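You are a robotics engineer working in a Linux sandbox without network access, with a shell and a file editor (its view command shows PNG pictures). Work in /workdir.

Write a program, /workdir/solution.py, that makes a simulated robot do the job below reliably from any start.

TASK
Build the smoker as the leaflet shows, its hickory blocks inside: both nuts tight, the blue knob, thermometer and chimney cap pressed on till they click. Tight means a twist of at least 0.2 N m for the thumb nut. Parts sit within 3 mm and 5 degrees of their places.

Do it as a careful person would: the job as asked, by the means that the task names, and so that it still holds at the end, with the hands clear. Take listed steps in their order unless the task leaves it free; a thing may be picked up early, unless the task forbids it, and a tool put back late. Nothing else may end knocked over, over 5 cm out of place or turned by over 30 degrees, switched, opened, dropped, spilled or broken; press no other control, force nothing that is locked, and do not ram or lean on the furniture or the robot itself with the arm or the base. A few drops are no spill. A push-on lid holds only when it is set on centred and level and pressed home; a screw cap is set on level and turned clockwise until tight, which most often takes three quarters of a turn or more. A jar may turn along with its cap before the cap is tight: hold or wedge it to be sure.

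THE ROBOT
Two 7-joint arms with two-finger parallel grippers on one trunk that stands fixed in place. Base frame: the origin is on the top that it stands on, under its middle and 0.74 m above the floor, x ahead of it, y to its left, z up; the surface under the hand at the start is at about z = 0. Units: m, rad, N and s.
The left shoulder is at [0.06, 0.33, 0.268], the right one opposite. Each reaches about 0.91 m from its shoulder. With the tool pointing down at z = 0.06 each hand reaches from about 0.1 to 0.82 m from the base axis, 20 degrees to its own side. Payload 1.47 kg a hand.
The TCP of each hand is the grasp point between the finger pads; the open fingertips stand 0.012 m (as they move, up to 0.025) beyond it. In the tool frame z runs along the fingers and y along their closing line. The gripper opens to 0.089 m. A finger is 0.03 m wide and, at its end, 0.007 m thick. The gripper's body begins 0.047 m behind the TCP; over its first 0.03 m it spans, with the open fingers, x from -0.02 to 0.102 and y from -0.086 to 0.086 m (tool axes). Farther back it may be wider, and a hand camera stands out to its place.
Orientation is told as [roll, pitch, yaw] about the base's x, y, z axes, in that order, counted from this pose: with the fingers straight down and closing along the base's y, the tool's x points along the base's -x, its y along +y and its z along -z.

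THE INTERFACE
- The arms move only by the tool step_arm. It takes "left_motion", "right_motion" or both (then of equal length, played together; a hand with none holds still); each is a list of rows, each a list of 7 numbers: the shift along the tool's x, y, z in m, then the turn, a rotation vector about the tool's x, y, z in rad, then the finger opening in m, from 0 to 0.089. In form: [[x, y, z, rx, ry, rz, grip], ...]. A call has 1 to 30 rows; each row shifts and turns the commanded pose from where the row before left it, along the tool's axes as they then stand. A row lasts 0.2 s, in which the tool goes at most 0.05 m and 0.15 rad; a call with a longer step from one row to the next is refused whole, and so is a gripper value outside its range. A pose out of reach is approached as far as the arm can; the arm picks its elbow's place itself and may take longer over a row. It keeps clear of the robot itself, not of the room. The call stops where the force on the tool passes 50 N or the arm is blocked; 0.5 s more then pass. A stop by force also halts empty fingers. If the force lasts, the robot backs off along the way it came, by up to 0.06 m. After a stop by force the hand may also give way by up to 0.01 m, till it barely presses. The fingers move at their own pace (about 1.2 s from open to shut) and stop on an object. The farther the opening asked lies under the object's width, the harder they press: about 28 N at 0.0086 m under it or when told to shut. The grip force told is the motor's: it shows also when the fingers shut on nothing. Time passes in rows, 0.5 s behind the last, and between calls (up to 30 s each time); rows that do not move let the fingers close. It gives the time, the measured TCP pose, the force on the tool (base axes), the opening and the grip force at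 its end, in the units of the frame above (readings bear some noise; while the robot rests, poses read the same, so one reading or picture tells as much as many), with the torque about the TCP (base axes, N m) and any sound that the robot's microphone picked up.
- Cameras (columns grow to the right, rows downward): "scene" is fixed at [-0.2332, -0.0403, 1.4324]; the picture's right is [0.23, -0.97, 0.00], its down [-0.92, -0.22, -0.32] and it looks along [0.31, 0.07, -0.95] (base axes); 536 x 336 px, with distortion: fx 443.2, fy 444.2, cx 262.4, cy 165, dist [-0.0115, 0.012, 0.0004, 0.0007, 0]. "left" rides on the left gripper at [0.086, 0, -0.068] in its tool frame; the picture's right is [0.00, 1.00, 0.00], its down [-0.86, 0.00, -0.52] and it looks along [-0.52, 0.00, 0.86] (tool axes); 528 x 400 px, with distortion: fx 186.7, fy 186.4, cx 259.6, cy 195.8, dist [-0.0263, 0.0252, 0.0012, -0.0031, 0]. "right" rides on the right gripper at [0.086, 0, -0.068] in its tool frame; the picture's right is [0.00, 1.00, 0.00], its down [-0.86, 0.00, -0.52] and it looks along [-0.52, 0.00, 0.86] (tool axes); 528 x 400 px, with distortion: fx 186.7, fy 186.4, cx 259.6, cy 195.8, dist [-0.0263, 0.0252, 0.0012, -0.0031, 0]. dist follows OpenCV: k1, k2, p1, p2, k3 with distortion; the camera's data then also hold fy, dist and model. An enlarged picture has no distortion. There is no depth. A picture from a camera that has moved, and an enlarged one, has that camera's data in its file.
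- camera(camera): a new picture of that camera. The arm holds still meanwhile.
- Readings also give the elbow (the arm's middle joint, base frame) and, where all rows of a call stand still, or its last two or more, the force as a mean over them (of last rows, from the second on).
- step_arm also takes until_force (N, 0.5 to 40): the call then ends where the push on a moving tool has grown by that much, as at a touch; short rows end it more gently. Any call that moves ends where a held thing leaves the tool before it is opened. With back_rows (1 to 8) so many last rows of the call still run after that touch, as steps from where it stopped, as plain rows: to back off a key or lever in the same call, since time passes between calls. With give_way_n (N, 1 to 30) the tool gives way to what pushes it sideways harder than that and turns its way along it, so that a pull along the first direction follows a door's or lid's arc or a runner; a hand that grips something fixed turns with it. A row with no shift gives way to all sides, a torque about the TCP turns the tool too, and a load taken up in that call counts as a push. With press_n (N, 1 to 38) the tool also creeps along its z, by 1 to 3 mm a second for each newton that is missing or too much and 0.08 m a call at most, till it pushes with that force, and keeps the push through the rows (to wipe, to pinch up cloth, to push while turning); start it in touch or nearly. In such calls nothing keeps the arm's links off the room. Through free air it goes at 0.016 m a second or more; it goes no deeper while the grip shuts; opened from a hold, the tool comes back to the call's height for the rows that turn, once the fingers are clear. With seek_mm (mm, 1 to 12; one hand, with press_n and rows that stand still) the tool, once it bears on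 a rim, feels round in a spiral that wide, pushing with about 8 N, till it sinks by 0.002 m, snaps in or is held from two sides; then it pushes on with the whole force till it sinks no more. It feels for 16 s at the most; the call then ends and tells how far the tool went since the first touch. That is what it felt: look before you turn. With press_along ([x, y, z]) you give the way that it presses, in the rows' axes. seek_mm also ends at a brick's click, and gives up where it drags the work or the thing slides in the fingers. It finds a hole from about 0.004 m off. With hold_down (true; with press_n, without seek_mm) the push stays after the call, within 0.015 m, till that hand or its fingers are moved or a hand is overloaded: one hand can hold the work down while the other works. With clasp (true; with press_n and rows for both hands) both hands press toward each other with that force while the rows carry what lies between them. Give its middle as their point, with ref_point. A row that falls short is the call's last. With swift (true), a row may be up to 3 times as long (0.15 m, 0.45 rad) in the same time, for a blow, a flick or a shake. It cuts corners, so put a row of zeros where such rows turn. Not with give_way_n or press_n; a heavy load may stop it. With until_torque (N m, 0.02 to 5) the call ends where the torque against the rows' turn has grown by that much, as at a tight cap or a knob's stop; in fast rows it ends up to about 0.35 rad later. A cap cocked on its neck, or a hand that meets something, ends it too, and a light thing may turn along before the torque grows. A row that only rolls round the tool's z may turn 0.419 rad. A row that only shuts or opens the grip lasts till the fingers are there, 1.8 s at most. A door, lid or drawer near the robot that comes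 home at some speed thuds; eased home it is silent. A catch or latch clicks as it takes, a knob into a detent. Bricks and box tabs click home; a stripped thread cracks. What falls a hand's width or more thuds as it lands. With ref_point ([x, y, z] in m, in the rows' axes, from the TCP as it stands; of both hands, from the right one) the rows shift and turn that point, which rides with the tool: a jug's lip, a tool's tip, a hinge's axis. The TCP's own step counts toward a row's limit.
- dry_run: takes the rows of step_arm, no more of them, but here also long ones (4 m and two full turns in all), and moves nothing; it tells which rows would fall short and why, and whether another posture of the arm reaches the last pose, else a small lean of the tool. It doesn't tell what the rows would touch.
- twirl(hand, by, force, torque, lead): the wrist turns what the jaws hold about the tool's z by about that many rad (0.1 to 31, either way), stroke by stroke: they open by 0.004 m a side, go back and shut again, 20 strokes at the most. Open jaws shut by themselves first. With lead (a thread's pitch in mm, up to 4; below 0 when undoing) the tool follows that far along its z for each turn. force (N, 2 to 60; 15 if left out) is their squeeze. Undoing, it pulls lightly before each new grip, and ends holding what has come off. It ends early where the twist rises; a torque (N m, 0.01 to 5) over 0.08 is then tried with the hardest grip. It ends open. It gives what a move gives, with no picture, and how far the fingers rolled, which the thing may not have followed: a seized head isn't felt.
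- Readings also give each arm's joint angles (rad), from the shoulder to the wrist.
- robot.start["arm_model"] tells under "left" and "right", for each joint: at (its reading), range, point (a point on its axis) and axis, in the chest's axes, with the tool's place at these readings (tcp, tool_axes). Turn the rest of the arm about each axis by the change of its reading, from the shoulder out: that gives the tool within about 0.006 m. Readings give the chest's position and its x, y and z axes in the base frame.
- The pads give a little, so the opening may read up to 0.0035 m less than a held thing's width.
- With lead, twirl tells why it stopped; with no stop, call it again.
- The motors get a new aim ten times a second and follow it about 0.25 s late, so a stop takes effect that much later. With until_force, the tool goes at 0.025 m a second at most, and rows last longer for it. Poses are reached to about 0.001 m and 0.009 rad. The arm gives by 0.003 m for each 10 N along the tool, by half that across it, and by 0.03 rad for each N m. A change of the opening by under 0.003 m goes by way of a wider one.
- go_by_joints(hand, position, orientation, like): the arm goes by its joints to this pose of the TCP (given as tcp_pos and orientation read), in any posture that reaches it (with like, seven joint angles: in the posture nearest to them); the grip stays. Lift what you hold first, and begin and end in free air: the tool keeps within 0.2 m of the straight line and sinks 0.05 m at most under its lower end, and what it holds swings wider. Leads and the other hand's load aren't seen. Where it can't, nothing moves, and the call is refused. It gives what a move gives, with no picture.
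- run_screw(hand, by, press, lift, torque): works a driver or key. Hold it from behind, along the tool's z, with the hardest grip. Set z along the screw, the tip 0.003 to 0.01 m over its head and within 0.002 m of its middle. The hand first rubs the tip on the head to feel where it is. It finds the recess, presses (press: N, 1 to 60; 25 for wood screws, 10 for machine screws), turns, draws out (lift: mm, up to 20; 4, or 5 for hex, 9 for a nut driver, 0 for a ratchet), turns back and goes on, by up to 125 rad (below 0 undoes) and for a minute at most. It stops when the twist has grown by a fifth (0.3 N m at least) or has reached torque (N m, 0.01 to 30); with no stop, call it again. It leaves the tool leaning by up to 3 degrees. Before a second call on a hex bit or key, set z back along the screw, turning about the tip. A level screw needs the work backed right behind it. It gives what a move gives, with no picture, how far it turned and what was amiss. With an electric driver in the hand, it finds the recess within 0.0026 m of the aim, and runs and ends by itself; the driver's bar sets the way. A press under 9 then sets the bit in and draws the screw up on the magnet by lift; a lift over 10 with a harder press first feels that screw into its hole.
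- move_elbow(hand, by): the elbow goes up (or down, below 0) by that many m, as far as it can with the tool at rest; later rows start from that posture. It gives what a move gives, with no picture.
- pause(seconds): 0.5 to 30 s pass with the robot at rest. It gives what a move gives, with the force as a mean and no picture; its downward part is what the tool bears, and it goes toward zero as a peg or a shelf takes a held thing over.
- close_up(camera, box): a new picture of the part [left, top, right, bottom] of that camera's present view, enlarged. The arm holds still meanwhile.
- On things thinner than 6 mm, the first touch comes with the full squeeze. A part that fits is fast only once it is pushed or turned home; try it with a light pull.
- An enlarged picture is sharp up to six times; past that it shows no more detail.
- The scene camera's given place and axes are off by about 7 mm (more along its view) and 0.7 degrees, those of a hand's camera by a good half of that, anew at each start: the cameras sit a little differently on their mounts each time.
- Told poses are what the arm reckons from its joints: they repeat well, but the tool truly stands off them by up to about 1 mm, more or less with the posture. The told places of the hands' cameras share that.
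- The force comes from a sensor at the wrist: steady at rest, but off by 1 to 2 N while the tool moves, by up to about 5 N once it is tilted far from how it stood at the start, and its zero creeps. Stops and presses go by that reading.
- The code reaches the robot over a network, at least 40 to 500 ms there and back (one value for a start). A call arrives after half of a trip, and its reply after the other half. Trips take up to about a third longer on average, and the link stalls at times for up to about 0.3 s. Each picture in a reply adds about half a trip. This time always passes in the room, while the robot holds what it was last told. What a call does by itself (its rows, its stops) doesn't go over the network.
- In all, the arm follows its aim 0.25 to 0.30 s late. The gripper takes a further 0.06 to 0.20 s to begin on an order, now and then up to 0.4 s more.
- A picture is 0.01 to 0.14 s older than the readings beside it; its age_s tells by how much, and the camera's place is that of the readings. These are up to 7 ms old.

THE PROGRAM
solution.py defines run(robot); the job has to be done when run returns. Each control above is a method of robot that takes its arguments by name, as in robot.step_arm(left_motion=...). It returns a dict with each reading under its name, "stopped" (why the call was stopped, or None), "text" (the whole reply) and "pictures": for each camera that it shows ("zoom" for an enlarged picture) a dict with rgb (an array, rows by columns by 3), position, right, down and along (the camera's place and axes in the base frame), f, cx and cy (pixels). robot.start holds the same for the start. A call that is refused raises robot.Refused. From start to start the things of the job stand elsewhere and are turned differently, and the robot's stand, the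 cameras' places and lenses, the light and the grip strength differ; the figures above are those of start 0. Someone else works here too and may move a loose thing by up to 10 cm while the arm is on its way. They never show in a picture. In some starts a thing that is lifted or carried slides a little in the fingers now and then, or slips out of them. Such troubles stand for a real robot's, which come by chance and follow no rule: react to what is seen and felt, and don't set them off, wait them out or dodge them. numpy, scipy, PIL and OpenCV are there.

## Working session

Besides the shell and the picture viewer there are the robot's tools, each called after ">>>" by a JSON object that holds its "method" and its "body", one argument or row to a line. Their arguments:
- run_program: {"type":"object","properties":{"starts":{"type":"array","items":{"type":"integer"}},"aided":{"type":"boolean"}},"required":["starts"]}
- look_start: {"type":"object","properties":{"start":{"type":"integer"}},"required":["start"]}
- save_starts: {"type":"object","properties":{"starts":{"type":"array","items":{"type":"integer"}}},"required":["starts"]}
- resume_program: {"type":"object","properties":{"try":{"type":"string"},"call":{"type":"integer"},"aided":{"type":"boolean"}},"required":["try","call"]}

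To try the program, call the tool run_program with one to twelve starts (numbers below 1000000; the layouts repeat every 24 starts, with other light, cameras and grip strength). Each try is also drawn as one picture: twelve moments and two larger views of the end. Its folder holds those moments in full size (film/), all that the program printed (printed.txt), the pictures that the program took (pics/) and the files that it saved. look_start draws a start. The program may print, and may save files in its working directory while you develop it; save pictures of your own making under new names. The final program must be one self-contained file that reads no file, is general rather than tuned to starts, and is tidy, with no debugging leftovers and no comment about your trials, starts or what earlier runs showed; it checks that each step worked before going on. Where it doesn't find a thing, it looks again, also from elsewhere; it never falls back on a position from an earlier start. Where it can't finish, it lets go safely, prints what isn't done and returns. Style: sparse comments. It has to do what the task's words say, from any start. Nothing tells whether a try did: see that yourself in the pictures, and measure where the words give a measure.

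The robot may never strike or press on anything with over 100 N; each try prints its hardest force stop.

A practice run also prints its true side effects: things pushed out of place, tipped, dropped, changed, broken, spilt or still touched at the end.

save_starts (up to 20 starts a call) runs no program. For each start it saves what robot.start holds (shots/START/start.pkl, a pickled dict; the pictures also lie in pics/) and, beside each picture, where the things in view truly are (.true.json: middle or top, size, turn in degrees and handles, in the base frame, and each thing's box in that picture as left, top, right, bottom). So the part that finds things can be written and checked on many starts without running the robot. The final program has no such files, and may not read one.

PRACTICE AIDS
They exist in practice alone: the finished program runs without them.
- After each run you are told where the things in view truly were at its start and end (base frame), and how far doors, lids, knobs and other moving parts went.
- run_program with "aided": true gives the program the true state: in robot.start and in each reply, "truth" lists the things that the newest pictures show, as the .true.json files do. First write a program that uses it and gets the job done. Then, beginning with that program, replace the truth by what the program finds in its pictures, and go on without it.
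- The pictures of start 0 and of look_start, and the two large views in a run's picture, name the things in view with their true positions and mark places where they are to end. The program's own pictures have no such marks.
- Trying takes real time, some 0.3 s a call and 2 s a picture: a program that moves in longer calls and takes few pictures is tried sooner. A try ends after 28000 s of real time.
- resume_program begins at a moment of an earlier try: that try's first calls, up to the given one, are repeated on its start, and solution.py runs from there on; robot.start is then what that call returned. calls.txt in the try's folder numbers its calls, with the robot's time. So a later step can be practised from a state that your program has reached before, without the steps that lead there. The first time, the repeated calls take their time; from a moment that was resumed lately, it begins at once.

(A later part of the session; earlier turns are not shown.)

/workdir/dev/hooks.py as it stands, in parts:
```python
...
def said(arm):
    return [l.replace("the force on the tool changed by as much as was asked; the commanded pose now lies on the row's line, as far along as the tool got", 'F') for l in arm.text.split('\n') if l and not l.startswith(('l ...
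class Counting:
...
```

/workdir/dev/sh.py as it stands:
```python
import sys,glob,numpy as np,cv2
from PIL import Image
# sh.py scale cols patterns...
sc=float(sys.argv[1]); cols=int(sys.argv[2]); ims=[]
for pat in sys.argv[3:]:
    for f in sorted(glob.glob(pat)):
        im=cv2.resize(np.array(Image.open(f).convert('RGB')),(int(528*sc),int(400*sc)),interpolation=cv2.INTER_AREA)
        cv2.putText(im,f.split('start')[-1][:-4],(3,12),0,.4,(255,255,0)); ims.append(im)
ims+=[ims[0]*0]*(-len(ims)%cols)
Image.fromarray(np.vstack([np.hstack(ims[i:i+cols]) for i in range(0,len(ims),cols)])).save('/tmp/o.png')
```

>>> {"method": "run_program", "body": {
  "starts": [48,49,51,52,53,54]
}}

```text
start 48: the program ran to its end; ended at 646 s after 351 calls; force stops 0; side effects: sm nut0 is still touched; picture: runs/018_start48/film.png
truly, at the start (base frame, m): smoker firebox middle [0.288, 0.025, 0.024], turned -90.0 degrees; wood pan middle [0.419, -0.104, 0.009], turned -94.0 degrees; hickory block middle [0.281, 0.172, 0.014], turned 176.0 degrees; hickory block middle [0.24, -0.163, 0.014], turned -173.0 degrees; hickory block middle [0.087, -0.135, 0.014], turned 155.0 degrees; hickory block middle [0.468, 0.096, 0.014], turned -44.0 degrees; smoker body middle [0.355, -0.289, 0.035], turned 12.0 degrees; drip pan middle [0.513, -0.075, 0.015], turned -90.0 degrees; half grate middle [0.437, 0.366, 0.012], turned -178.0 degrees; half grate middle [0.463, 0.228, 0.012], turned -38.0 degrees; smoker lid middle [0.282, 0.332, 0.033], turned -97.0 degrees; handle spacer middle [0.083, 0.226, 0.01], turned 60.0 degrees; handle spacer middle [0.063, 0.15, 0.01], turned 124.0 degrees; wooden handle bar middle [0.623, -0.21, 0.006], turned 131.0 degrees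; chimney pipe middle [0.419, 0.013, 0.028], turned -25.0 degrees; thumb nut middle [0.544, 0.339, 0.008], turned -179.0 degrees
truly, at the end (base frame, m): smoker firebox middle [0.288, 0.025, 0.024], turned -90.0 degrees; wood pan middle [0.311, 0.024, 0.023], turned -90.0 degrees; hickory block middle [0.311, 0.07, 0.032], turned -91.0 degrees; hickory block middle [0.312, 0.038, 0.032], turned -90.0 degrees; smoker body middle [0.31, 0.025, 0.075], turned 91.0 degrees; drip pan middle [0.31, 0.024, 0.073], turned -90.0 degrees; half grate middle [0.311, -0.017, 0.102], turned -89.0 degrees; half grate middle [0.31, 0.067, 0.102], turned -89.0 degrees; smoker lid middle [0.31, 0.025, 0.136], turned -89.0 degrees; handle spacer middle [0.31, -0.01, 0.132], turned 68.0 degrees; handle spacer middle [0.309, 0.06, 0.132], turned 174.0 degrees; wooden handle bar middle [0.31, 0.025, 0.148], turned -90.0 degrees; chimney pipe middle [0.419, 0.013, 0.028], turned -25.0 degrees; thumb nut middle [0.309, 0.06, 0.169], turned 100.0 degrees; thumb nut middle [0.556, 0.398, 0.008], turned -68.0 degrees; chimney cap middle [0.153, -0.128, 0.015], turned -90.0 degrees
crashed

start 49: the program ran to its end; ended at 626 s after 353 calls; force stops 0; side effects: sm nut1 is still touched; picture: runs/018_start49/film.png
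truly, at the start (base frame, m): smoker firebox middle [0.238, 0.175, 0.024], turned -90.0 degrees; wood pan middle [0.379, 0.098, 0.009], turned -85.0 degrees; hickory block middle [0.116, -0.053, 0.014], turned 71.0 degrees; hickory block middle [0.112, 0.016, 0.014], turned -24.0 degrees; hickory block middle [0.283, 0.008, 0.014], turned -90.0 degrees; hickory block middle [0.098, 0.157, 0.014], turned -158.0 degrees; smoker body middle [0.406, -0.136, 0.035], turned -157.0 degrees; drip pan middle [0.463, 0.083, 0.015], turned -95.0 degrees; half grate middle [0.391, 0.573, 0.012], turned 166.0 degrees; half grate middle [0.428, 0.413, 0.012], turned -84.0 degrees; smoker lid middle [0.22, 0.47, 0.033], turned -90.0 degrees; handle spacer middle [0.004, 0.227, 0.01], turned -38.0 degrees; handle spacer middle [0.309, 0.542, 0.01], turned -62.0 degrees; wooden handle bar middle [0.243, -0.138, 0.006], turned -82.0 degrees; thumb nut middle [0.312, 0.315, 0.008], turned 2.0 degrees; thumb nut middle [0.435, 0.218, 0.008], turned 55.0 degrees
truly, at the end (base frame, m): smoker firebox middle [0.238, 0.175, 0.024], turned -90.0 degrees; wood pan middle [0.26, 0.175, 0.023], turned -90.0 degrees; hickory block middle [0.261, 0.19, 0.032], turned -90.0 degrees; smoker body middle [0.259, 0.175, 0.075], turned -90.0 degrees; drip pan middle [0.26, 0.176, 0.073], turned -90.0 degrees; half grate middle [0.26, 0.133, 0.102], turned -90.0 degrees; half grate middle [0.26, 0.217, 0.102], turned -89.0 degrees; smoker lid middle [0.26, 0.175, 0.136], turned -90.0 degrees; handle spacer middle [0.26, 0.21, 0.132], turned 40.0 degrees; handle spacer middle [0.26, 0.141, 0.132], turned -157.0 degrees; wooden handle bar middle [0.261, 0.176, 0.148], turned -90.0 degrees;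 chimney pipe middle [0.072, 0.421, 0.028], turned -111.0 degrees; thumb nut middle [0.453, 0.273, 0.008], turned 21.0 degrees; thumb nut middle [0.26, 0.21, 0.169], turned 12.0 degrees; chimney cap middle [0.224, 0.322, 0.015], turned -102.0 degrees; dial thermometer middle [0.211, -0.029, 0.01], turned -18.0 degrees
crashed

start 51: the program ran to its end; ended at 1077 s after 665 calls; force stops 0; side effects: none; picture: runs/018_start51/film.png
truly, at the start (base frame, m): smoker firebox middle [0.226, -0.028, 0.024], turned -91.0 degrees; wood pan middle [0.376, -0.091, 0.009], turned -87.0 degrees; hickory block middle [0.329, -0.218, 0.014], turned 0.0 degrees; hickory block middle [0.183, -0.403, 0.014], turned 89.0 degrees; hickory block middle [0.266, -0.15, 0.014], turned -89.0 degrees; hickory block middle [0.213, -0.308, 0.014], turned 88.0 degrees; smoker body middle [0.418, -0.33, 0.035], turned -172.0 degrees; drip pan middle [0.462, -0.069, 0.015], turned -81.0 degrees; half grate middle [0.378, 0.288, 0.012], turned -93.0 degrees; half grate middle [0.425, 0.16, 0.012], turned -93.0 degrees; smoker lid middle [0.234, 0.278, 0.033], turned -87.0 degrees; handle spacer middle [0.508, 0.291, 0.01], turned -21.0 degrees; handle spacer middle [0.115, 0.222, 0.01], turned -101.0 degrees; wooden handle bar middle [0.008, -0.136, 0.006], turned 51.0 degrees; chimney pipe middle [0.059, 0.131, 0.028], turned 41.0 degrees; thumb nut middle [0.369, 0.077, 0.008], turned -52.0 degrees
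truly, at the end (base frame, m): smoker firebox middle [0.226, -0.027, 0.024], turned -91.0 degrees; wood pan middle [0.248, -0.026, 0.023], turned -91.0 degrees; smoker body middle [0.248, -0.028, 0.075], turned -90.0 degrees; drip pan middle [0.248, -0.028, 0.073], turned -91.0 degrees; half grate middle [0.249, -0.07, 0.102], turned -90.0 degrees; half grate middle [0.249, 0.014, 0.102], turned -91.0 degrees; smoker lid middle [0.248, -0.027, 0.136], turned -90.0 degrees; handle spacer middle [0.247, -0.062, 0.132], turned -79.0 degrees; wooden handle bar middle [0.248, -0.027, 0.148], turned 90.0 degrees; chimney pipe middle [0.059, 0.131, 0.028], turned 41.0 degrees; thumb nut middle [0.369, 0.077, 0.008], turned -52.0 degrees; thumb nut middle [0.124, 0.11, 0.008], turned -162.0 degrees; chimney cap middle [0.09, 0.051, 0.015], turned -89.0 degrees; dial thermometer middle [0.189, -0.204, 0.01], turned 115.0 degrees; air knob middle [0.16, -0.027, 0.03], turned 155.0 degrees; red baby pepper middle [0.275, -0.477, 0.026], turned -85.0 degrees
the block does not go into its place
the block does not go into its place
the block does not go into its place
the fingers missed the bar
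crashed

start 52: the program ran to its end; ended at 540 s after 360 calls; force stops 0; side effects: sm nut0 is still touched; picture: runs/018_start52/film.png
truly, at the start (base frame, m): smoker firebox middle [0.288, 0.125, 0.024], turned -90.0 degrees; wood pan middle [0.426, 0.02, 0.009], turned -95.0 degrees; hickory block middle [0.267, -0.089, 0.014], turned -60.0 degrees; hickory block middle [0.12, 0.163, 0.014], turned 13.0 degrees; hickory block middle [0.602, -0.059, 0.014], turned -11.0 degrees; hickory block middle [0.155, 0.05, 0.014], turned 151.0 degrees; smoker body middle [0.427, -0.167, 0.035], turned -82.0 degrees; drip pan middle [0.508, 0.035, 0.015], turned -93.0 degrees; half grate middle [0.464, 0.455, 0.012], turned -86.0 degrees; half grate middle [0.422, 0.351, 0.012], turned -89.0 degrees; smoker lid middle [0.281, 0.359, 0.033], turned -90.0 degrees; handle spacer middle [0.134, 0.238, 0.01], turned -119.0 degrees; handle spacer middle [0.179, 0.369, 0.01], turned 43.0 degrees; wooden handle bar middle [0.155, -0.218, 0.006], turned -7.0 degrees; chimney pipe middle [0.531, 0.346, 0.028], turned 21.0 degrees; thumb nut middle [0.441, 0.141, 0.008], turned 149.0 degrees
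truly, at the end (base frame, m): smoker firebox middle [0.288, 0.125, 0.024], turned -90.0 degrees; wood pan middle [0.31, 0.125, 0.023], turned -90.0 degrees; hickory block middle [0.31, 0.079, 0.032], turned -90.0 degrees; smoker body middle [0.31, 0.126, 0.075], turned -90.0 degrees; drip pan middle [0.31, 0.126, 0.073], turned -90.0 degrees; half grate middle [0.31, 0.083, 0.102], turned -90.0 degrees; half grate middle [0.31, 0.168, 0.102], turned -90.0 degrees; smoker lid middle [0.309, 0.127, 0.136], turned -90.0 degrees; handle spacer middle [0.309, 0.162, 0.132], turned -68.0 degrees; handle spacer middle [0.31, 0.092, 0.132], turned -22.0 degrees; wooden handle bar middle [0.31, 0.127, 0.148], turned -90.0 degrees; chimney pipe middle [0.531, 0.346, 0.028], turned 21.0 degrees; thumb nut middle [0.309, 0.162, 0.169], turned 92.0 degrees; thumb nut middle [0.442, 0.198, 0.008], turned 141.0 degrees; chimney cap middle [0.503, 0.231, 0.015], turned 93.0 degrees; dial thermometer middle [0.117, -0.034, 0.01], turned -93.0 degrees
the body is not where it was
crashed

start 53: the program ran to its end; ended at 474 s after 319 calls; force stops 0; side effects: none; picture: runs/018_start53/film.png
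truly, at the start (base frame, m): smoker firebox middle [0.296, 0.018, 0.024], turned -90.0 degrees; wood pan middle [0.44, -0.069, 0.009], turned -90.0 degrees; hickory block middle [0.262, -0.226, 0.014], turned 33.0 degrees; hickory block middle [0.358, -0.123, 0.014], turned -129.0 degrees; hickory block middle [0.264, 0.168, 0.014], turned 68.0 degrees; hickory block middle [0.13, 0.051, 0.014], turned -79.0 degrees; smoker body middle [0.552, -0.24, 0.035], turned 3.0 degrees; drip pan middle [0.513, -0.075, 0.015], turned -90.0 degrees; half grate middle [0.474, 0.413, 0.012], turned 53.0 degrees; half grate middle [0.478, 0.278, 0.012], turned 84.0 degrees; smoker lid middle [0.254, 0.356, 0.033], turned 95.0 degrees; handle spacer middle [0.226, 0.224, 0.01], turned -99.0 degrees; handle spacer middle [0.279, -0.159, 0.01], turned 98.0 degrees; wooden handle bar middle [0.258, -0.329, 0.006], turned -17.0 degrees; chimney pipe middle [0.453, 0.057, 0.028], turned 105.0 degrees; thumb nut middle [0.176, -0.036, 0.008], turned 20.0 degrees
truly, at the end (base frame, m): smoker firebox middle [0.296, 0.018, 0.024], turned -90.0 degrees; wood pan middle [0.319, 0.018, 0.023], turned -90.0 degrees; hickory block middle [0.321, -0.028, 0.032], turned -90.0 degrees; hickory block middle [0.321, 0.064, 0.032], turned -90.0 degrees; hickory block middle [0.321, 0.034, 0.032], turned 90.0 degrees; hickory block middle [0.321, 0.003, 0.032], turned -90.0 degrees; smoker body middle [0.319, 0.019, 0.075], turned 90.0 degrees; drip pan middle [0.319, 0.019, 0.073], turned -90.0 degrees; half grate middle [0.319, 0.062, 0.102], turned -90.0 degrees; half grate middle [0.444, 0.197, 0.012], turned 87.0 degrees; smoker lid middle [0.254, 0.356, 0.033], turned 95.0 degrees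; handle spacer middle [0.226, 0.224, 0.01], turned -99.0 degrees; handle spacer middle [0.279, -0.159, 0.01], turned 98.0 degrees; wooden handle bar middle [0.258, -0.329, 0.006], turned -17.0 degrees; chimney pipe middle [0.453, 0.057, 0.028], turned 105.0 degrees; thumb nut middle [0.176, -0.036, 0.008], turned 20.0 degrees
the smoker is not where it was
the body slipped out of the fingers
the grate slipped out of the fingers
crashed

start 54: the program ran to its end; ended at 399 s after 277 calls; force stops 0; side effects: none; picture: runs/018_start54/film.png
truly, at the start (base frame, m): smoker firebox middle [0.294, 0.317, 0.024], turned -88.0 degrees; wood pan middle [0.434, 0.234, 0.009], turned -87.0 degrees; hickory block middle [0.218, 0.188, 0.014], turned -98.0 degrees; hickory block middle [0.536, 0.06, 0.014], turned 28.0 degrees; hickory block middle [0.133, 0.132, 0.014], turned 11.0 degrees; smoker body middle [0.429, 0.024, 0.035], turned -91.0 degrees; drip pan middle [0.513, 0.225, 0.015], turned -90.0 degrees; half grate middle [0.418, 0.67, 0.012], turned -92.0 degrees; half grate middle [0.394, 0.529, 0.012], turned 138.0 degrees; smoker lid middle [0.128, 0.611, 0.033], turned -170.0 degrees; handle spacer middle [0.434, 0.342, 0.01], turned -134.0 degrees; handle spacer middle [0.499, 0.605, 0.01], turned 82.0 degrees; wooden handle bar middle [0.241, 0.068, 0.006], turned -103.0 degrees; thumb nut middle [0.092, 0.218, 0.008], turned 142.0 degrees; thumb nut middle [0.523, 0.399, 0.008], turned 144.0 degrees; chimney cap middle [0.272, 0.478, 0.015], turned 177.0 degrees
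truly, at the end (base frame, m): smoker firebox middle [0.294, 0.317, 0.024], turned -88.0 degrees; wood pan middle [0.316, 0.318, 0.023], turned -88.0 degrees; hickory block middle [0.316, 0.364, 0.032], turned -88.0 degrees; hickory block middle [0.143, 0.28, 0.014], turned 169.0 degrees; hickory block middle [0.536, 0.06, 0.014], turned 28.0 degrees; hickory block middle [0.133, 0.132, 0.014], turned 11.0 degrees; smoker body middle [0.429, 0.024, 0.035], turned -91.0 degrees; drip pan middle [0.513, 0.225, 0.015], turned -90.0 degrees; half grate middle [0.418, 0.67, 0.012], turned -92.0 degrees; half grate middle [0.394, 0.529, 0.012], turned 138.0 degrees; smoker lid middle [0.128, 0.611, 0.033], turned -170.0 degrees; handle spacer middle [0.434, 0.342, 0.01], turned -134.0 degrees; handle spacer middle [0.499, 0.605, 0.01], turned 82.0 degrees; wooden handle bar middle [0.241, 0.068, 0.006], turned -103.0 degrees; chimney pipe middle [0.091, 0.414, 0.028], turned -29.0 degrees; thumb nut middle [0.092, 0.218, 0.008], turned 142.0 degrees
the knob does not sit right in the fingers
the knob does not sit right in the fingers
the fingers missed the block
the fingers missed the block
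the fingers missed the block
the fingers missed the block
the fingers missed the block
the fingers missed the block
the fingers missed the block
crashed
```

```bash
cd /workdir; awk 'NR%6==1' /tmp/mon.txt | head -12; cat dev/lg; for s in 48 49 51 52 53 54; do echo == $s; grep -E "calibration" runs/018_start$s/log.txt | cut -c1-170; grep -oE "y -?[0-9.]+$" runs/018_start$s/log.txt | awk '{printf "%.1f ",$2}'; echo; tail -2 runs/018_start$s/log.txt; done; dev/lg 018_start48 14 15 200 | tail -32 | grep -v '\^'
```

```text
15:36:20 Mem: 3984 311 3669 13 228 3673 0.04 0.11 0.09 2/124 3615 0
15:39:20 Mem: 3984 1132 2686 13 390 2852 0.92 0.36 0.18 3/158 3729 18
15:42:20 Mem: 3984 1061 2696 13 453 2923 0.30 0.51 0.29 1/157 3783 18
15:45:21 Mem: 3984 1204 2497 13 510 2780 0.03 0.29 0.24 2/158 3839 18
15:48:21 Mem: 3984 1086 2621 13 506 2898 0.07 0.18 0.20 2/153 3903 15
15:51:21 Mem: 3984 760 3013 13 440 3224 0.19 0.18 0.19 3/145 3967 9
15:54:21 Mem: 3984 445 3452 13 316 3539 0.01 0.10 0.15 1/130 4048 3
15:57:21 Mem: 3984 463 3465 13 285 3521 0.10 0.08 0.13 2/131 4103 3
16:00:21 Mem: 3984 496 3480 13 237 3488 0.09 0.07 0.11 2/132 4159 3
16:03:21 Mem: 3984 471 3515 13 226 3513 0.11 0.09 0.10 2/131 4213 3
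16:06:21 Mem: 3984 465 3537 13 210 3519 0.04 0.06 0.08 1/130 4268 3
#!/bin/bash
# lg run from to [width]
sed -n "/STEP $2\$/,/STEP $3\$/p" /workdir/runs/$1/log.txt | cut -d']' -f2- | sed 's/  */ /g; s/stopped in row . (\(left\|right\) hand)//' | cut -c1-${4:-150} | grep -v 'make way'
== 48
[36 56 83] calibration right firebox [ -0.3  -0.4 -10.6   1.8  -1.3   1.2] [  309.9    24.9    -0.      0.     -0.  -1577. ] [0.63 0.5  0.58 0.67]
[45 76 109] calibration left firebox [ 1.7  0.1  0.7 -2.5  6.9  0.9] [  309.2    24.5    -0.      0.     -0.  -1569.7] [0.71 0.75 0.72 0.72]
0.4 0.4 0.0 0.0 0.3 0.2 -0.2 -0.1 0.1 0.1 -0.1 -0.0 57.1 55.6 55.2 55.3 0.0 -0.0 0.5 0.4 -0.1 -0.1 -0.2 -0.1 0.2 -0.0 0.2 0.2 0.0 0.1 -0.0 0.2 0.1 0.1 0.0 0.1 
NameError: name 'TIGHT' is not defined

== 49
[36 56 79] calibration right body [ 0.3 -0.6 -0.2 -7.9 -1.9  7.9] [ 407.3 -135.4   -0.     0.    -0.   398.3] [0.76 0.77 0.71 0.71]
[51 82 113] calibration left wood pan [ 1.2  5.5 -2.5 -9.9 -1.2 -4.4] [ 381.1   97.9   -0.     0.    -0.  1651.6] [0.76 0.69 0.74 0.79]
-0.3 -0.3 -0.3 -0.3 -0.5 -0.4 -0.3 -0.3 -0.3 -0.3 -0.3 -0.3 -57.4 -56.5 -0.3 -0.2 -0.4 -0.5 -0.5 -0.4 0.2 0.9 -0.5 -0.5 -0.5 -0.3 -0.3 -0.3 -0.3 -0.3 -0.3 -0.4 -0.4 -0.4 -0.3 
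NameError: name 'TIGHT' is not defined

== 51
[36 45 80] calibration right firebox [-2.  -0.6  3.7  3.4  1.2  5.3] [  249.3   -27.7     0.      0.      0.  -1586.8] [0.39 0.39 0.46 0.41]
[45 63 103] calibration left firebox [-3.3  0.  -4.2  8.1 -6.1  5. ] [  248.8   -28.3     0.      0.      0.  -1584.3] [0.58 0.65 0.55 0.65]
0.2 0.2 0.2 0.1 0.1 0.2 0.3 0.3 0.2 0.7 0.2 0.7 1.4 0.6 0.8 0.5 0.6 0.9 0.5 1.3 0.9 1.3 1.2 0.9 1.1 0.6 1.1 0.9 0.4 0.9 -0.0 0.9 0.6 0.9 0.4 0.5 -0.1 0.2 0.9 1.3 1.1 0.8 0.5 1.7 1.8 1.3 0.4 1.3 0.9 -0.1 1.1 0.3 0.2 -0.3 -57.2 -53.2 0.2 0.7 0.2 0.4 0.2 -0.0 0.2 0.1 0.2 0.2 0.2 0.2 0.3 0.2 0.4 0.3 0.2 0.1 0.1 
<run_path>.Trouble: no bar was found

== 52
[36 48 79] calibration right body [-15.1 -19.5   1.8 -49.6  41.3 119. ] [ 412.7 -170.1    0.     0.     0.  1606.6] [0.12 0.17 0.14 0.13]
[44 65 101] calibration right firebox [ 0.9 -4.2  1.1  0.5 -1.   2.9] [  309.4   125.4    -0.      0.      0.  -1574.1] [0.69 0.75 0.68 0.76]
[57 85 130] calibration left firebox [ 0.9  1.6 -0.7  3.2 -0.1  1.6] [  308.9   125.9    -0.      0.      0.  -1569.1] [0.72 0.76 0.72 0.72]
0.3 0.3 0.2 0.2 -0.1 -0.1 0.3 0.2 -0.1 -0.1 -0.1 -0.1 -57.3 -56.1 0.2 0.3 -0.2 -0.2 -0.2 -0.2 -0.1 -0.1 -0.2 -0.3 -0.3 -0.2 -0.1 -0.2 -0.2 0.2 0.2 -0.2 -0.1 
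NameError: name 'TIGHT' is not defined

== 53
[36 53 77] calibration right firebox [ 1.2  0.4 -4.8 -1.7  4.2 -3.4] [  318.8    18.6    -0.      0.     -0.  -1569.1] [0.69 0.68 0.65 0.75]
[45 71 99] calibration left firebox [-3.5 -0.9 -3.6  4.2  3.3  3.4] [  318.8    19.6    -0.      0.     -0.  -1569.9] [0.61 0.65 0.63 0.61]
0.1 0.2 -0.4 -0.4 -0.1 -0.1 0.0 0.0 -0.4 -0.4 -0.4 -0.3 -57.0 -57.2 -57.3 -56.1 -55.7 -55.7 -0.2 0.0 -0.3 -0.4 -0.5 -0.3 -0.4 
<run_path>.Trouble: no grate was found

== 54
[39 58 89] calibration right wood pan [ 1.2 -4.  -1.9  2.2  7.8  0.1] [ 433.2  234.9    0.     0.     0.  1616.8] [0.74 0.78 0.77]
[56 84 123] calibration left wood pan [-3.3 -1.3 -1.5 -4.3  1.8  2.3] [ 432.1  234.     0.     0.     0.  1614.9] [0.71 0.7  0.74 0.72]
0.2 0.1 -0.3 -0.2 -0.2 -0.2 -0.2 -0.4 -0.4 
<run_path>.Trouble: the block could not be fitted

 STEP 14
 PLAN nut [0.544, 0.339] left lean 0 w 0.026 direct 0.009 0.526
 fit078_measure_nut [ 0.4 -0.15 -0. 0. 0. 0. ] sup 0.782 col 0.013
 gripped 26.9 [0.2 0.4 1. ]
 fit079_load_nut [ 0.54 0.01 0. -0. -0. -0. ] sup 0.825 0.827 [ 0.24 -0.01 0.3 -0. -0.46 -0. ] y 0.076
 fit080_load_nut [ 0.05 -0.03 0. -0. -0. -0. ] sup 0.84 0.841 [-0.17 -0.04 0.23 -0. -1.09 -0. ] y 0.048
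 fit081_smoker_lid [-0.9 -0.4 0.3 -0. -0. 9. ] sup 0.766 0.876 0.671
 touch 5 [ 0.2 -0.2 13. -4. -4. 1.9] [0.3 0.3 0.7] ['head pan, tilt: [-0.009, 1.091]', ': F']
 fit082_load_nut [-0. 0.01 0. -0. -0. -0. ] sup 0.842 0.844 [-0.2 -0. 0.2 -0. -2.2 0. ] y 0.054
 seek [ 0.6 -0.4 6. -7. 8. -7. ] [ 3.7 -0.4 8.2] ['the left tool went since the first touch: [-0.0003, 0.001, -0.0014]', 'head pan, tilt: [-0.009, 1.091]']
 touch 5 [ 0.7 0.9 5.9 0.1 0. -7. ] [ 1.3 -0.4 1. ] ['head pan, tilt: [-0.009, 1.091]', ': F']
 CRASH Traceback (most recent call last):
 File "solution.py", line 1439, in run
 try: plain_run(robot)
 File "solution.py", line 1370, in run
 job.mount(step)
 File "solution.py", line 1348, in mount
 self.fit(carry, thing, base, step)
 File "solution.py", line 1296, in fit
 fast = step.fastening != "thread" or self.tighten(arm)
 File "solution.py", line 1275, in tighten
 arm.read(self.robot.twirl(hand=arm.side, by=15, torque=TIGHT, lead=PITCH))
NameError: name 'TIGHT' is not defined
```

```bash
cd /workdir && python3 -c "import pyflakes" ; sed -i "s/startswith(('left', 'right', 'chest', 'time'))/startswith(('left', 'right', 'chest', 'time', 'head pan'))/g" dev/hooks.py; sed -i "s/| cut -c1-/| sed \"s\/'head pan[^']*',* *\/\/\" | cut -c1-/" dev/lg; dev/lg 018_start54 0 4 170 | head -70
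```

```text
 STEP 0
 PLAN knob [0.316, 0.101] left lean -10 w 0.026 direct 0.389 3.694
 fit001_measure_knob [-0.51 0.11 -0. -0. -0. 0. ] sup 0.791 col 0.028
 gripped 25.6 [0.2 0.3 0.7]
 fit002_load_knob [0. 0. 0. 0. 0. 0.] sup 0.0 0.0 [0. 0. 0. 0. 0. 0.] y 0.219
 TROUBLE the knob does not sit right in the fingers [] [319.3 100. 31.6]
 search knob 1.46 | rest | missing []
 PLAN knob [0.315, 0.101] left lean -10 w 0.026 direct 0.363 3.694
 fit004_measure_knob [-0.87 -0.67 -0. -0. -0. 0. ] sup 0.77 col 0.022
 gripped 25.6 [0.2 0.2 0.3]
 fit005_load_knob [0. 0. 0. 0. 0. 0.] sup 0.0 0.0 [0. 0. 0. 0. 0. 0.] y 0.129
 TROUBLE the knob does not sit right in the fingers [] [319.9 100.1 32. ]
 search knob 1.49 | rest | missing []
 PLAN knob [0.316, 0.101] left lean -10 w 0.026 direct 0.379 3.694
 fit007_measure_knob [-0.26 0.52 -0. 0. -0. -0. ] sup 0.738 col 0.06
 gripped 25.6 [0. 0.2 0.3]
 fit008_load_knob [ 1.11 -0.16 -0. 0. 0. 0. ] sup 0.766 0.779 [ 1.6 -0.1 -0.3 0. -23.4 -0. ] y -0.302
 fit009_load_knob [-0.01 0.06 0. -0. 0. 0. ] sup 0.799 0.811 [-0.4 0.1 0.2 -0. 13.9 0. ] y -0.244
 fit010_smoker_firebox [-0.7 1.15 0.52 -0. -0. 1.59] sup 0.803 0.803 0.803
 touch 5 [-0.1 -0.1 11.4 2. 1. 1.9] [-0.3 0.1 1.2] ['stopped in row 16 (left hand): F']
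 fit011_load_knob [ 0.16 0.01 0. -0. 0. -0. ] sup 0.786 0.827 [ -0.1 -0. 0.2 -0. -43.4 0. ] y -0.238
 seek [ 1.9 0.1 -0.7 1.9 8. 2.8] [ 0.8 -0.2 0.9] ['the left tool went since the first touch: [-0.0024, -0.0001, -0.0118]', 'heard: snap', ': it sank and bears again, or i
 touch 5 [ 0.03 -0.07 -0.65 0.99 -1. 0.18] [0.5 0.1 0.8] [': F']
 fit012_measure_knob [ 0.7 0.3 -0.3 13. 2.2 0. ] sup 0.855 col 0.008
 STEP 1
 PLAN wood pan [0.433, 0.233] left lean 10 w 0.054 direct 1.776 2.746
 fit013_measure_wood_pan [-0.36 0.21 0. 0. -0. 0.3 ] sup 0.82 col 0.006
 gripped 54.0 [0.2 0.1 0.4]
 fit014_load_wood_pan [ 0.09 -0.27 0. 0. -0. 0.21] sup 0.669 0.747 [ 0.1 -0.3 0.4 0. -4.9 0.4] y -0.223
 fit015_load_wood_pan [-0.06 0.01 0. 0. -0. 0.61] sup 0.657 0.746 [-0.2 -0. 0.6 -0. -4.6 0.4] y -0.217
 fit016_smoker_firebox [ 0. -1.3 -0.4 0. -0. -2.7] sup 0.708 0.771 0.753
 touch 5 [-0.09 0.52 0. 0. -0. 1.9 ] [0. 0.4 0.7] ['stopped in row 17 (left hand): F']
 fit017_measure_wood_pan [-0.5 0.6 0.1 1.3 -2.6 2.2] sup 0.852 col 0.058
 STEP 2
 PLAN block [0.217, 0.189] left lean -10 w 0.024 direct 0.836 2.692
 fit018_measure_block [-0.9 -0.7 -0. 0. -0. -4.2] sup 0.733 col 0.004
 gripped 23.9 [0.2 0.2 0.5]
 fit019_load_block [ 0.8 0.2 -0. 0. 0. -7.2] sup 0.647 0.758 [ 0.8 0.8 0.3 36.5 -0. -11.6] y -0.409
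 fit020_load_block [ 0.03 -0.18 -0. 0. 0. 0.6 ] sup 0.715 0.771 [ 0.2 -0.2 0.8 21.5 -0. -5.1] y -0.437
 fit021_smoker_wood_pan [-0.3 2.1 0.8 -0. -0. 1.3] sup 0.703 0.785 0.628
 touch 5 [ 0. 0.6 -1. -1. -1. -2. ] [-0.1 0.1 1.3] ['stopped in row 16 (left hand): F']
 fit022_measure_block [ 0.4 0.7 -0.2 26.9 -11.4 0.3] sup 0.858 col 3.591
 STEP 3
 PLAN block [0.143, 0.279] left lean -30 w 0.044 direct 3.985 2.41
 fit023_measure_block [ 0.6 0.5 0. -0. 0. -20.6] sup 0.682 col 0.002
 gripped 0.0 [0.3 0. 0.1]
 TROUBLE the fingers missed the block [] [159.5 275.2 55.8]
 search block 1.31 | rest | missing []
 PLAN block [0.143, 0.279] left lean -30 w 0.044 direct 4.235 2.41
 fit025_measure_block [ 0.4 0.5 0. -0. -0. 15.6] sup 0.689 col 0.003
 gripped 0.0 [0.2 0.1 0.2]
 TROUBLE the fingers missed the block [] [158.6 275. 54.9]
 search block 1.25 | rest | missing []
 PLAN block [0.143, 0.279] left lean -30 w 0.044 direct 4.238 2.41
 fit027_measure_block [ 0.1 0.2 0. -0. -0. -8.8] sup 0.714 col 0.002
 gripped 0.0 [0.1 0.2 0.3]
 TROUBLE the fingers missed the block [] [159.1 275.1 53.4]
 search block 1.36 | rest | missing []
 PLAN block [0.142, 0.28] left lean -30 w 0.044 direct 4.264 2.41
 fit029_measure_block [ 0.2 0. 0. -0. -0. 6.2] sup 0.721 col 0.004
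 gripped 0.0 [0.2 0.1 0.3]
 TROUBLE the fingers missed the block [] [159.7 276.1 55.8]
 search block 1.34 | rest | missing []
 PLAN block [0.142, 0.28] left lean -30 w 0.044 direct 4.269 2.41
 fit031_measure_block [ 0.3 -0. 0. -0. -0. -2.8] sup 0.689 col 0.002
 gripped 0.0 [0.1 0.1 0.2]
 TROUBLE the fingers missed the block [] [159.3 276. 55.9]
 search block 1.37 | rest | missing []
 PLAN block [0.142, 0.28] left lean -30 w 0.044 direct 4.263 2.41
 fit033_measure_block [ 0.63 0.02 0. -0. -0. -1.05] sup 0.705 col 0.001Traceback (most recent call last):
  File "<string>", line 1, in <module>
    import pyflakes
ModuleNotFoundError: No module named 'pyflakes'
```

```bash
cd /workdir && dev/lg 018_start53 6 7 200; dev/lg 018_start53 9 10 200 | head -14
```

```text
 STEP 6
 PLAN body [0.551, -0.24] right lean 0 w 0.003 direct 0.002 0.074
 fit031_measure_body [ 0.16 -0.03 0. 0. 0. 0.99] sup 0.838 col 0.212
 gripped 2.9 [-1.9 -0.8 4.6]
 fit032_load_body [-0. 0. 0. 0. -0. -2.8] sup 0.804 0.836 [ 0.1 0.3 0.3 5.3 -1.6 -2.7] y -57.007
 SLID [-0.1 -0.2 -2. -2.5 -4.6 1.1]
 fit033_load_body [-0.1 -0.1 -2. -2.5 -4.6 1. ] sup 0.508 0.545 [-0. 0.2 -1.7 2.9 -6.2 1.1] y -57.154
 fit034_smoker_firebox [ 1.23 0.53 -0.15 0. -0. -0.59] sup 0.347 0.392 0.353
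 TROUBLE the smoker is not where it was [] [375.1 18.3 152.6]
 NOTE [': the held thing left the tool; the commanded pose is now the measured one']
 smoker search [ 0.5 1.3 0. -0. -0. -3. ] 0.522 0.492
 search body 1.42 | rest | missing []
 PLAN body [0.557, -0.335] right lean 0 w 0.003 direct 0.023 0.074
 fit037_measure_body [ 0.28 -0.27 -0. 0. -0. -1.44] sup 0.812 col 0.138
 gripped 2.9 [-0.8 -0.2 0.3]
 fit038_load_body [-0.25 -0.55 0. -0. -0. 1.09] sup 0.714 0.851 [-0.1 0.2 0.8 8.5 -3. 1.8] y -57.3
 SLID [-0.2 1.2 -0.4 20.8 3.9 0.6]
 fit039_load_body [-0.2 1.2 -0.4 20.8 3.9 0.7] sup 0.562 0.652 [-0.1 1.9 0.4 29.3 0.9 1.3] y -56.084
 fit040_smoker_firebox [ 0.8 1.8 -0.1 0. 0. -4.4] sup 0.443 0.487 0.476
 touch 5 [-0.8 -0.1 7.5 2.8 2.9 -0.2] [-0.3 -0.3 -2. ] ['stopped in row 12 (right hand): F']
 SLID [ 0. 0.3 -1.9 6.7 0.8 -0.6]
 fit041_load_body [ 0. 0.4 -1.9 6.7 0.8 -0.6] sup 0.684 0.778 [ 0.1 1.1 -1.1 15.3 -2.2 0. ] y -55.682
 fit042_load_body [-0.01 -0.04 0. -0. -0. -0.54] sup 0.676 0.794 [ 0.1 0.6 0.8 6.9 -3.2 0.8] y -55.722
 fit043_smoker_firebox [-0.2 -2.7 0.1 -0. -0. 4.8] sup 0.634 0.703 0.496
 touch 5 [-0.7 0.3 -0.5 -2.5 -0.3 -5.2] [ 0.1 -0.3 -2.1] ['stopped in row 14 (right hand): F']
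 fit044_measure_body [-0.44 1.08 -0.05 0.99 1.24 -1.39] sup 0.816 col 0.135
 STEP 7
 STEP 9
 CRASH Traceback (most recent call last):
 File "solution.py", line 1439, in run
 try: plain_run(robot)
 ~~~~~~~~~^^^^^^^
 File "solution.py", line 1370, in run
 job.mount(step)
 ~~~~~~~~~^^^^^^
 File "solution.py", line 1338, in mount
 raise Trouble(f"no {step.kind.name} was found")
<run_path>.Trouble: no grate was found
```

```bash
cd /workdir && dev/lg 018_start53 8 9 200 | head -14; grep -n -B6 -A3 "NOTE" runs/018_start53/log.txt | cut -c1-60; sed -n '185,200p' runs/018_start53/calls.txt | cut -c1-150;  ls runs/018_start53/views*.jpg; python3 dev/sh.py 0.6 4 'runs/018_start53/fit03[349]*.jpg' 'runs/018_start53/fit040*.jpg' 'runs/018_start54/fit00[12]*.jpg' 'runs/018_start54/fit023*.jpg'
```

```text
 STEP 8
 PLAN grate [0.478, 0.278] left lean 0 w 0.004 direct 0.001 0.081
 fit050_measure_grate [-0.2 1.2 0. 0. 0. -1.49] sup 0.638 col 0.09
 gripped 4.1 [-0.4 0. 0.7]
 fit051_load_grate [ 0.34 -0.45 0. -0. 0. -1.96] sup 0.683 0.763 [ 0.3 -0.5 0.8 8.2 0. 0.5] y -0.313
 NOTE ['heard: thud', 'stopped (left hand): the held thing left the tool; the commanded pose is now the measured one']
 TROUBLE the grate slipped out of the fingers ['heard: thud', 'stopped (left hand): the held thing left the tool; the commanded pose is now the measured one'] [316.8 60.1 187.3]
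 search | rest | missing ['grate']
 search | rest grate 0.71 | missing ['grate']
 search | rest | missing ['grate']
 PLAN grate [0.475, 0.413] left lean 0 w 0.004 direct 1.1 2.234
 fit054_measure_grate [ 0.1 1.3 0. -0. 0. 11.3] sup 0.713 col 0.202
 gripped 4.1 [-0.3 0.2 -0.1]
 fit055_load_grate [-0.2 -0.5 -0. -0. 0. -3.4] sup 0.712 0.748 [-0.4 -0.8 0.8 2.1 -0. -1.2] y -0.38
70-[166 267 387]   fit032_load_body [-0.   0.   0.   0.  -0.
71-[168 270 391] make way left 0.075 0.267 [0.44 0.45 0.32]
72-[172 276 401] SLID [-0.1 -0.2 -2.  -2.5 -4.6  1.1]
73-[172 276 401]   fit033_load_body [-0.1 -0.1 -2.  -2.5 -4.
74-[173 276 404]   fit034_smoker_firebox [ 1.23  0.53 -0.15 
75-[173 276 404] TROUBLE the smoker is not where it was [] [
76:[176 282 413] NOTE ['stopped in row 2 (right hand): the h
77-[184 293 428] smoker search [ 0.5  1.3  0.  -0.  -0.  -3.
78-[190 300 438] search body 1.42 | rest  | missing []
79-[190 300 438] PLAN body [0.557, -0.335] right lean 0 w 0.
--
103-[236 366 537]   fit049_measure_drip_pan [  0.2   0.1   1
104-[236 366 537] STEP 8
105-[236 366 537] PLAN grate [0.478, 0.278] left lean 0 w 0.
106-[240 372 542]   fit050_measure_grate [-0.2   1.2   0.   
107-[243 377 548] gripped 4.1 [-0.4  0.   0.7]
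108-[244 377 549]   fit051_load_grate [ 0.34 -0.45  0.   -0.
109:[247 383 557] NOTE ['heard: thud', 'stopped (left hand):
110-[247 383 557] TROUBLE the grate slipped out of the finge
111-[255 392 569] search  | rest  | missing ['grate']
112-[255 392 569] make way left 0.139 0.27 [0.46 0.33 0.32]
185 297.1 s go_by_joints
186 297.4 s close_up
187 298.7 s go_by_joints
188 298.9 s close_up
189 300.2 s go_by_joints
190 300.4 s close_up
191 302.7 s go_by_joints
192 303.9 s step_arm
193 304.1 s close_up
194 305.4 s step_arm
195 308.0 s step_arm
196 309.8 s step_arm
197 310.0 s close_up
198 311.5 s step_arm
199 312.8 s step_arm
200 315.0 s go_by_joints
runs/018_start53/views035.jpg
runs/018_start53/views036.jpg
runs/018_start53/views052.jpg
runs/018_start53/views053.jpg
```

View /tmp/o.png

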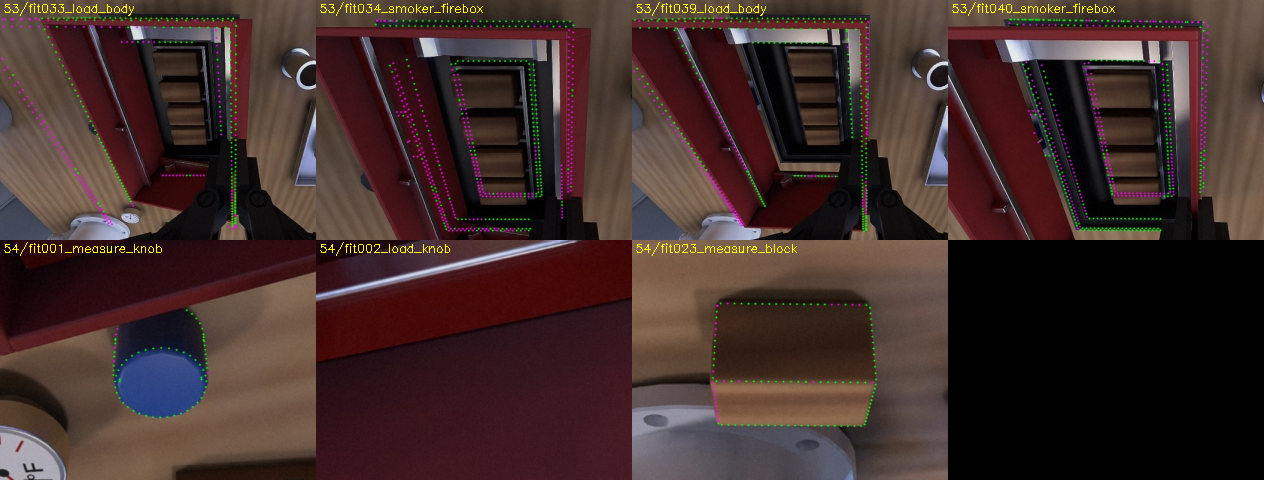

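```bash
cd /workdir && sed -i 's/stopped in row . (/stopped in row [0-9]* (/' dev/lg; grep -E "STEP|TROUBLE|NOT SEATED|PLAN|touch|SLID|NOTE" runs/018_start51/log.txt | cut -d']' -f2- | sed 's/  */ /g' | cut -c1-75 | awk 'NR<36 || NR>120' | head -90; dev/lg 018_start51 13 14 200 | head -12
```

```text
 STEP 0
 PLAN knob [0.278, -0.244] left lean 0 w 0.026 direct 0.715 9.596
 touch 5 [ 0.1 0.3 -0.1 -1. -2. 1.2] [0. 0.1 0.9] ['heard: snap', 'stopped 
 STEP 1
 PLAN wood pan [0.376, -0.092] left lean -10 w 0.054 direct 1.003 17.301
 touch 5 [ 0.12 -0.42 -0.23 -0.01 -2. 1.05] [-0.5 0.1 0.9] ['stopped in row
 STEP 2
 PLAN block [0.266, -0.153] left lean 0 w 0.044 direct 0.036 13.203
 touch 5 [-1.2 -0.5 0.9 2. 2. 0.1] [-0.5 0.3 0.9] ['stopped in row 16 (left
 STEP 3
 PLAN block [0.328, -0.22] left lean 0 w 0.024 RELAY 0.042 0.014
 touch 5 [ 0.35 -0.51 0.1 -1. 0.01 1.71] [-0.4 0.4 0.7] ['stopped in row 12
 PLAN block [0.363, -0.057] right lean 0 w 0.044 direct 0.021 16.482
 SLID [-2.9 0.4 4.7 -0.2 -7.1 -5. ]
 touch 5 [-0. 0.6 16.5 2.4 -0.1 4.7] [ 0.1 -0.7 0.7] ['stopped in row 16 (r
 SLID [ 6.9 -0.3 -3.7 0.5 -124.8 -4. ]
 SLID [-6.1 0.3 4.5 -2.7 84.2 3.8]
 touch 5 [-0.5 0.3 16.5 1.7 1.3 1. ] [ 0. -0.5 0.8] ['stopped in row 16 (ri
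 seek [ 3.8 -3.6 6.6 -0.1 -11.7 14.3] [-0.2 -0.6 0.9] ['the right tool went
 touch 5 [-0.2 0.1 6.5 -1. 2. 0.1] [-0.5 -0.8 1.2] ['stopped in row 3 (righ
 SLID [ 0.9 -0.8 0.2 0.2 -75.8 0.1]
 seek [ -2.7 -0.7 5.8 -0.7 -71.8 4.2] [-4. -4.4 8.8] ['the right tool went 
 touch 5 [-0.5 0.4 6.6 1.4 0.5 -1.4] [-0.1 -0.6 0.6] ['stopped in row 17 (r
 seek [ 2.2 -3.9 6.3 5.3 -3.6 14.8] [ 0. -0.8 1.8] ['the right tool went si
 SLID [ -1.5 0.2 0.9 1.1 -12.7 -28.7]
 touch 5 [-0.5 0. 8.6 -1.2 -1.2 0.2] [ 0.2 -0.3 0.6] ['stopped in row 17 (r
 SLID [ 0.9 0.3 2.2 0.4 -82.4 -6.9]
 seek [ 1.9 3.9 11.1 4.2 -70.6 38.5] [-1. -1.4 1.6] ['the right tool went s
 TROUBLE the block does not go into its place [] [251.7 -19.9 96.4]
 touch 5 [-0.8 0.2 8.6 -1.7 2.3 0.6] [-0.6 -0.5 0.7] ['stopped in row 19 (r
 PLAN block [0.366, -0.056] right lean 0 w 0.044 direct 0.021 16.805
 SLID [ -2.5 0.8 2.3 0.5 -19.9 -3.2]
 touch 5 [-0.5 -0. 7.6 0.2 -0.9 0.3] [-0.4 -0.6 1.1] ['stopped in row 18 (r
 seek [-4.6 -5.6 7.1 -2.6 -8. 14.7] [ 0.3 -1.5 1. ] ['the right tool went s
 SLID [ 1.4 0.4 0.4 0.2 -71.5 -14. ]
 PLAN bar [0.006, -0.138] left lean 0 w 0.022 direct 1.857 4.993
 touch 5 [-0.3 0. 1.5 2. 2. -2. ] [0.2 0.2 1.6] ['stopped in row 22 (left h
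 NOT SEATED
 touch 5 [-0.9 -0.1 32.6 0.5 6.7 -3. ] [0.2 0.5 1.5] ['stopped in row 9 (le
 seek [-3.6 0.4 2.4 2.6 23.6 -8. ] [0.3 0.6 1.8] ['the left tool went since
 touch 5 [-0.2 0. 2.4 -0. 0. -0. ] [0.1 0.5 1.6] ['stopped in row 3 (left h
 NOT SEATED
 TROUBLE the fingers missed the bar [] [247. -25.8 178.7]
 STEP 13
 PLAN bar [0.006, -0.138] left lean 0 w 0.022 direct 1.857 4.993
 fit134_measure_bar [ 3.2 -0. -0. -0. -0. 5.3] sup 0.835 col 0.103
 gripped 22.0 [0.3 0.2 1.2]
 fit135_load_bar [ 0.4 0.59 0. -0. -0. -0.22] sup 0.777 0.842 [ 0.4 0.6 0.2 0. -7. -0.8] y 0.416
 fit136_load_bar [-0.2 -0.2 0. 0. -0. -4.2] sup 0.728 0.82 [-1.1 -0.3 1.3 0. 5.6 -0.5] y 0.261
 fit137_smoker_lid [-0. 0.1 -1.4 -0. -0. -6.8] sup 0.576 0.616 0.539
 touch 5 [-0.3 0. 1.5 2. 2. -2. ] [0.2 0.2 1.6] [': F']
 fit138_measure_bar [-2.3 0.3 5.1 17.1 79.7 6.6] sup 0.673 col 0.498
 NOT SEATED
 gripped 22.0 [0.2 0.2 1. ]
 fit139_load_bar [ 0.9 0.2 0. -0. -0. 8.4] sup 0.648 0.713 [ 1. 0.2 -1.4 -0. -29.1 6.5] y 0.167
```

```bash
cd /workdir && dev/lg 018_start51 2 4 130 | head -26; dev/lg 018_start51 11 13 130 | grep -v load_;  python3 dev/sh.py 0.6 4 'runs/018_start51/fit01[345]*.jpg' 'runs/018_start51/fit019*.jpg' 'runs/018_start51/fit02[0123]*.jpg' 'runs/018_start51/fit13[378]*.jpg' 'runs/018_start51/fit143*.jpg'
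```

```text
 STEP 2
 PLAN block [0.266, -0.153] left lean 0 w 0.044 direct 0.036 13.203
 fit011_measure_block [ 3.4 -0.8 -0. 0. -0. -17.5] sup 0.757 col 0.076
 gripped 44.0 [-0.1 0.1 0.5]
 fit012_load_block [ 0.9 0.1 0. -0. 0. -6.4] sup 0.734 0.803 [ 0.5 0.3 0.8 0. -22.6 -5.1] y 0.094
 fit013_load_block [-1.2 0.1 -0. -0. 0. 15.7] sup 0.708 0.85 [ -0.4 0.1 -0.8 0. -22.1 8.9] y 0.195
 fit014_smoker_wood_pan [ 0.5 0.3 0.2 -0. -0. -5.9] sup 0.774 0.774 0.666
 touch 5 [-1.2 -0.5 0.9 2. 2. 0.1] [-0.5 0.3 0.9] [': F']
 fit015_measure_block [ 0.2 0. -0.7 18.2 -9.1 -2.1] sup 0.851 col 5.211
 STEP 3
 PLAN block [0.328, -0.22] left lean 0 w 0.024 RELAY 0.042 0.014
 fit016_measure_block [ 1. 1.8 0. 0. 0. -20.6] sup 0.782 col 0.032
 gripped 24.0 [-0.1 0.1 0.2]
 fit017_load_block [-0.2 0.1 -0. 0. -0. 17.7] sup 0.691 0.8 [-0.2 0.4 0.4 24.3 -0. 18.9] y 0.332
 fit018_load_block [ 0. 0.2 -0. 0. -0. -2.6] sup 0.627 0.683 [-0. 1.3 -0.3 36.7 -0. 1.2] y 0.317
 touch 5 [ 0.35 -0.51 0.1 -1. 0.01 1.71] [-0.4 0.4 0.7] [': F']
 PLAN block [0.363, -0.057] right lean 0 w 0.044 direct 0.021 16.482
 fit019_measure_block [ 2.1 1.9 0. 0. 0. -10.1] sup 0.621 col 0.032
 gripped 44.0 [ 0. -0.4 0.2]
 fit020_load_block [ 0.8 0.1 0. 0. -0. -4.3] sup 0.502 0.586 [-0.1 0.2 0.4 -0. 67.7 -4.8] y 0.233
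 SLID [-2.9 0.4 4.7 -0.2 -7.1 -5. ]
 fit021_load_block [-2.6 0.4 4.9 -0.5 -7.1 -4.9] sup 0.769 0.884 [-3.5 0.6 5.3 -0.5 60.6 -5.4] y 0.661
 fit022_smoker_wood_pan [ 3.7 -0.2 -2. 0. 0. -0. ] sup 0.504 0.579 0.449
 touch 5 [-0. 0.6 16.5 2.4 -0.1 4.7] [ 0.1 -0.7 0.7] [': F']
 SLID [ 6.9 -0.3 -3.7 0.5 -124.8 -4. ]
 fit023_load_block [ 6.7 -0.3 -4. 0.2 -124.8 -4. ] sup 0.592 0.769 [ 5.8 -0.2 -3.7 0.2 -57.1 -4.4] y 0.245
 STEP 11
 PLAN spacer [0.115, 0.222] left lean -30 w 0.018 direct 0.44 3.041
 fit122_measure_spacer [ 0.66 -0.36 0. 0. 0. -0. ] sup 0.827 col 0.069
 gripped 18.0 [0. 0.2 1.3]
 fit125_smoker_lid [ 0.2 -0.1 -0.5 -0. 0. -2.4] sup 0.723 0.723 0.721
 touch 5 [-0.1 0.8 46.8 2.6 -1. 0.3] [0.5 0.7 1.3] [': F']
 seek [ 2.3 0.3 0.3 9.5 -8. 1.4] [0.4 0.5 1.3] ['the left tool went since the first touch: [-0.0004, -0.0018, -0.0463]', ': it san
 touch 5 [ 0.1 -0.07 0.28 -1.73 0. -1. ] [0.4 0.4 1.4] [': F']
 fit127_measure_spacer [-0.67 0.06 1.32 1.85 -1.08 0. ] sup 0.863 col 10.321
 STEP 12
 PLAN spacer [0.508, 0.291] left lean 0 w 0.018 direct 0.008 5.772
 fit128_measure_spacer [ 0.29 0.11 0. -0. 0. -0. ] sup 0.845 col 0.057
 gripped 16.8 [0.3 0.3 1.2]
 fit131_smoker_lid [-0.9 -0.9 0.5 -0. -0. 9.9] sup 0.558 0.57 0.502
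 touch 5 [-0.2 -0.2 46.1 2. -4. -2.4] [0. 0.4 1.6] [': F']
 seek [ 1.3 -0.5 0.2 5. 5. 0.6] [0. 0.5 1.7] ['the left tool went since the first touch: [-0.0008, 0.0024, -0.046]', ': it sank an
 touch 5 [-0.09 0.05 0.15 0. 0. 0. ] [0. 0.4 1.6] [': F']
 fit133_measure_spacer [ 0. -0.7 1. -7. -3.7 0. ] sup 0.882 col 8.715
 STEP 13
```

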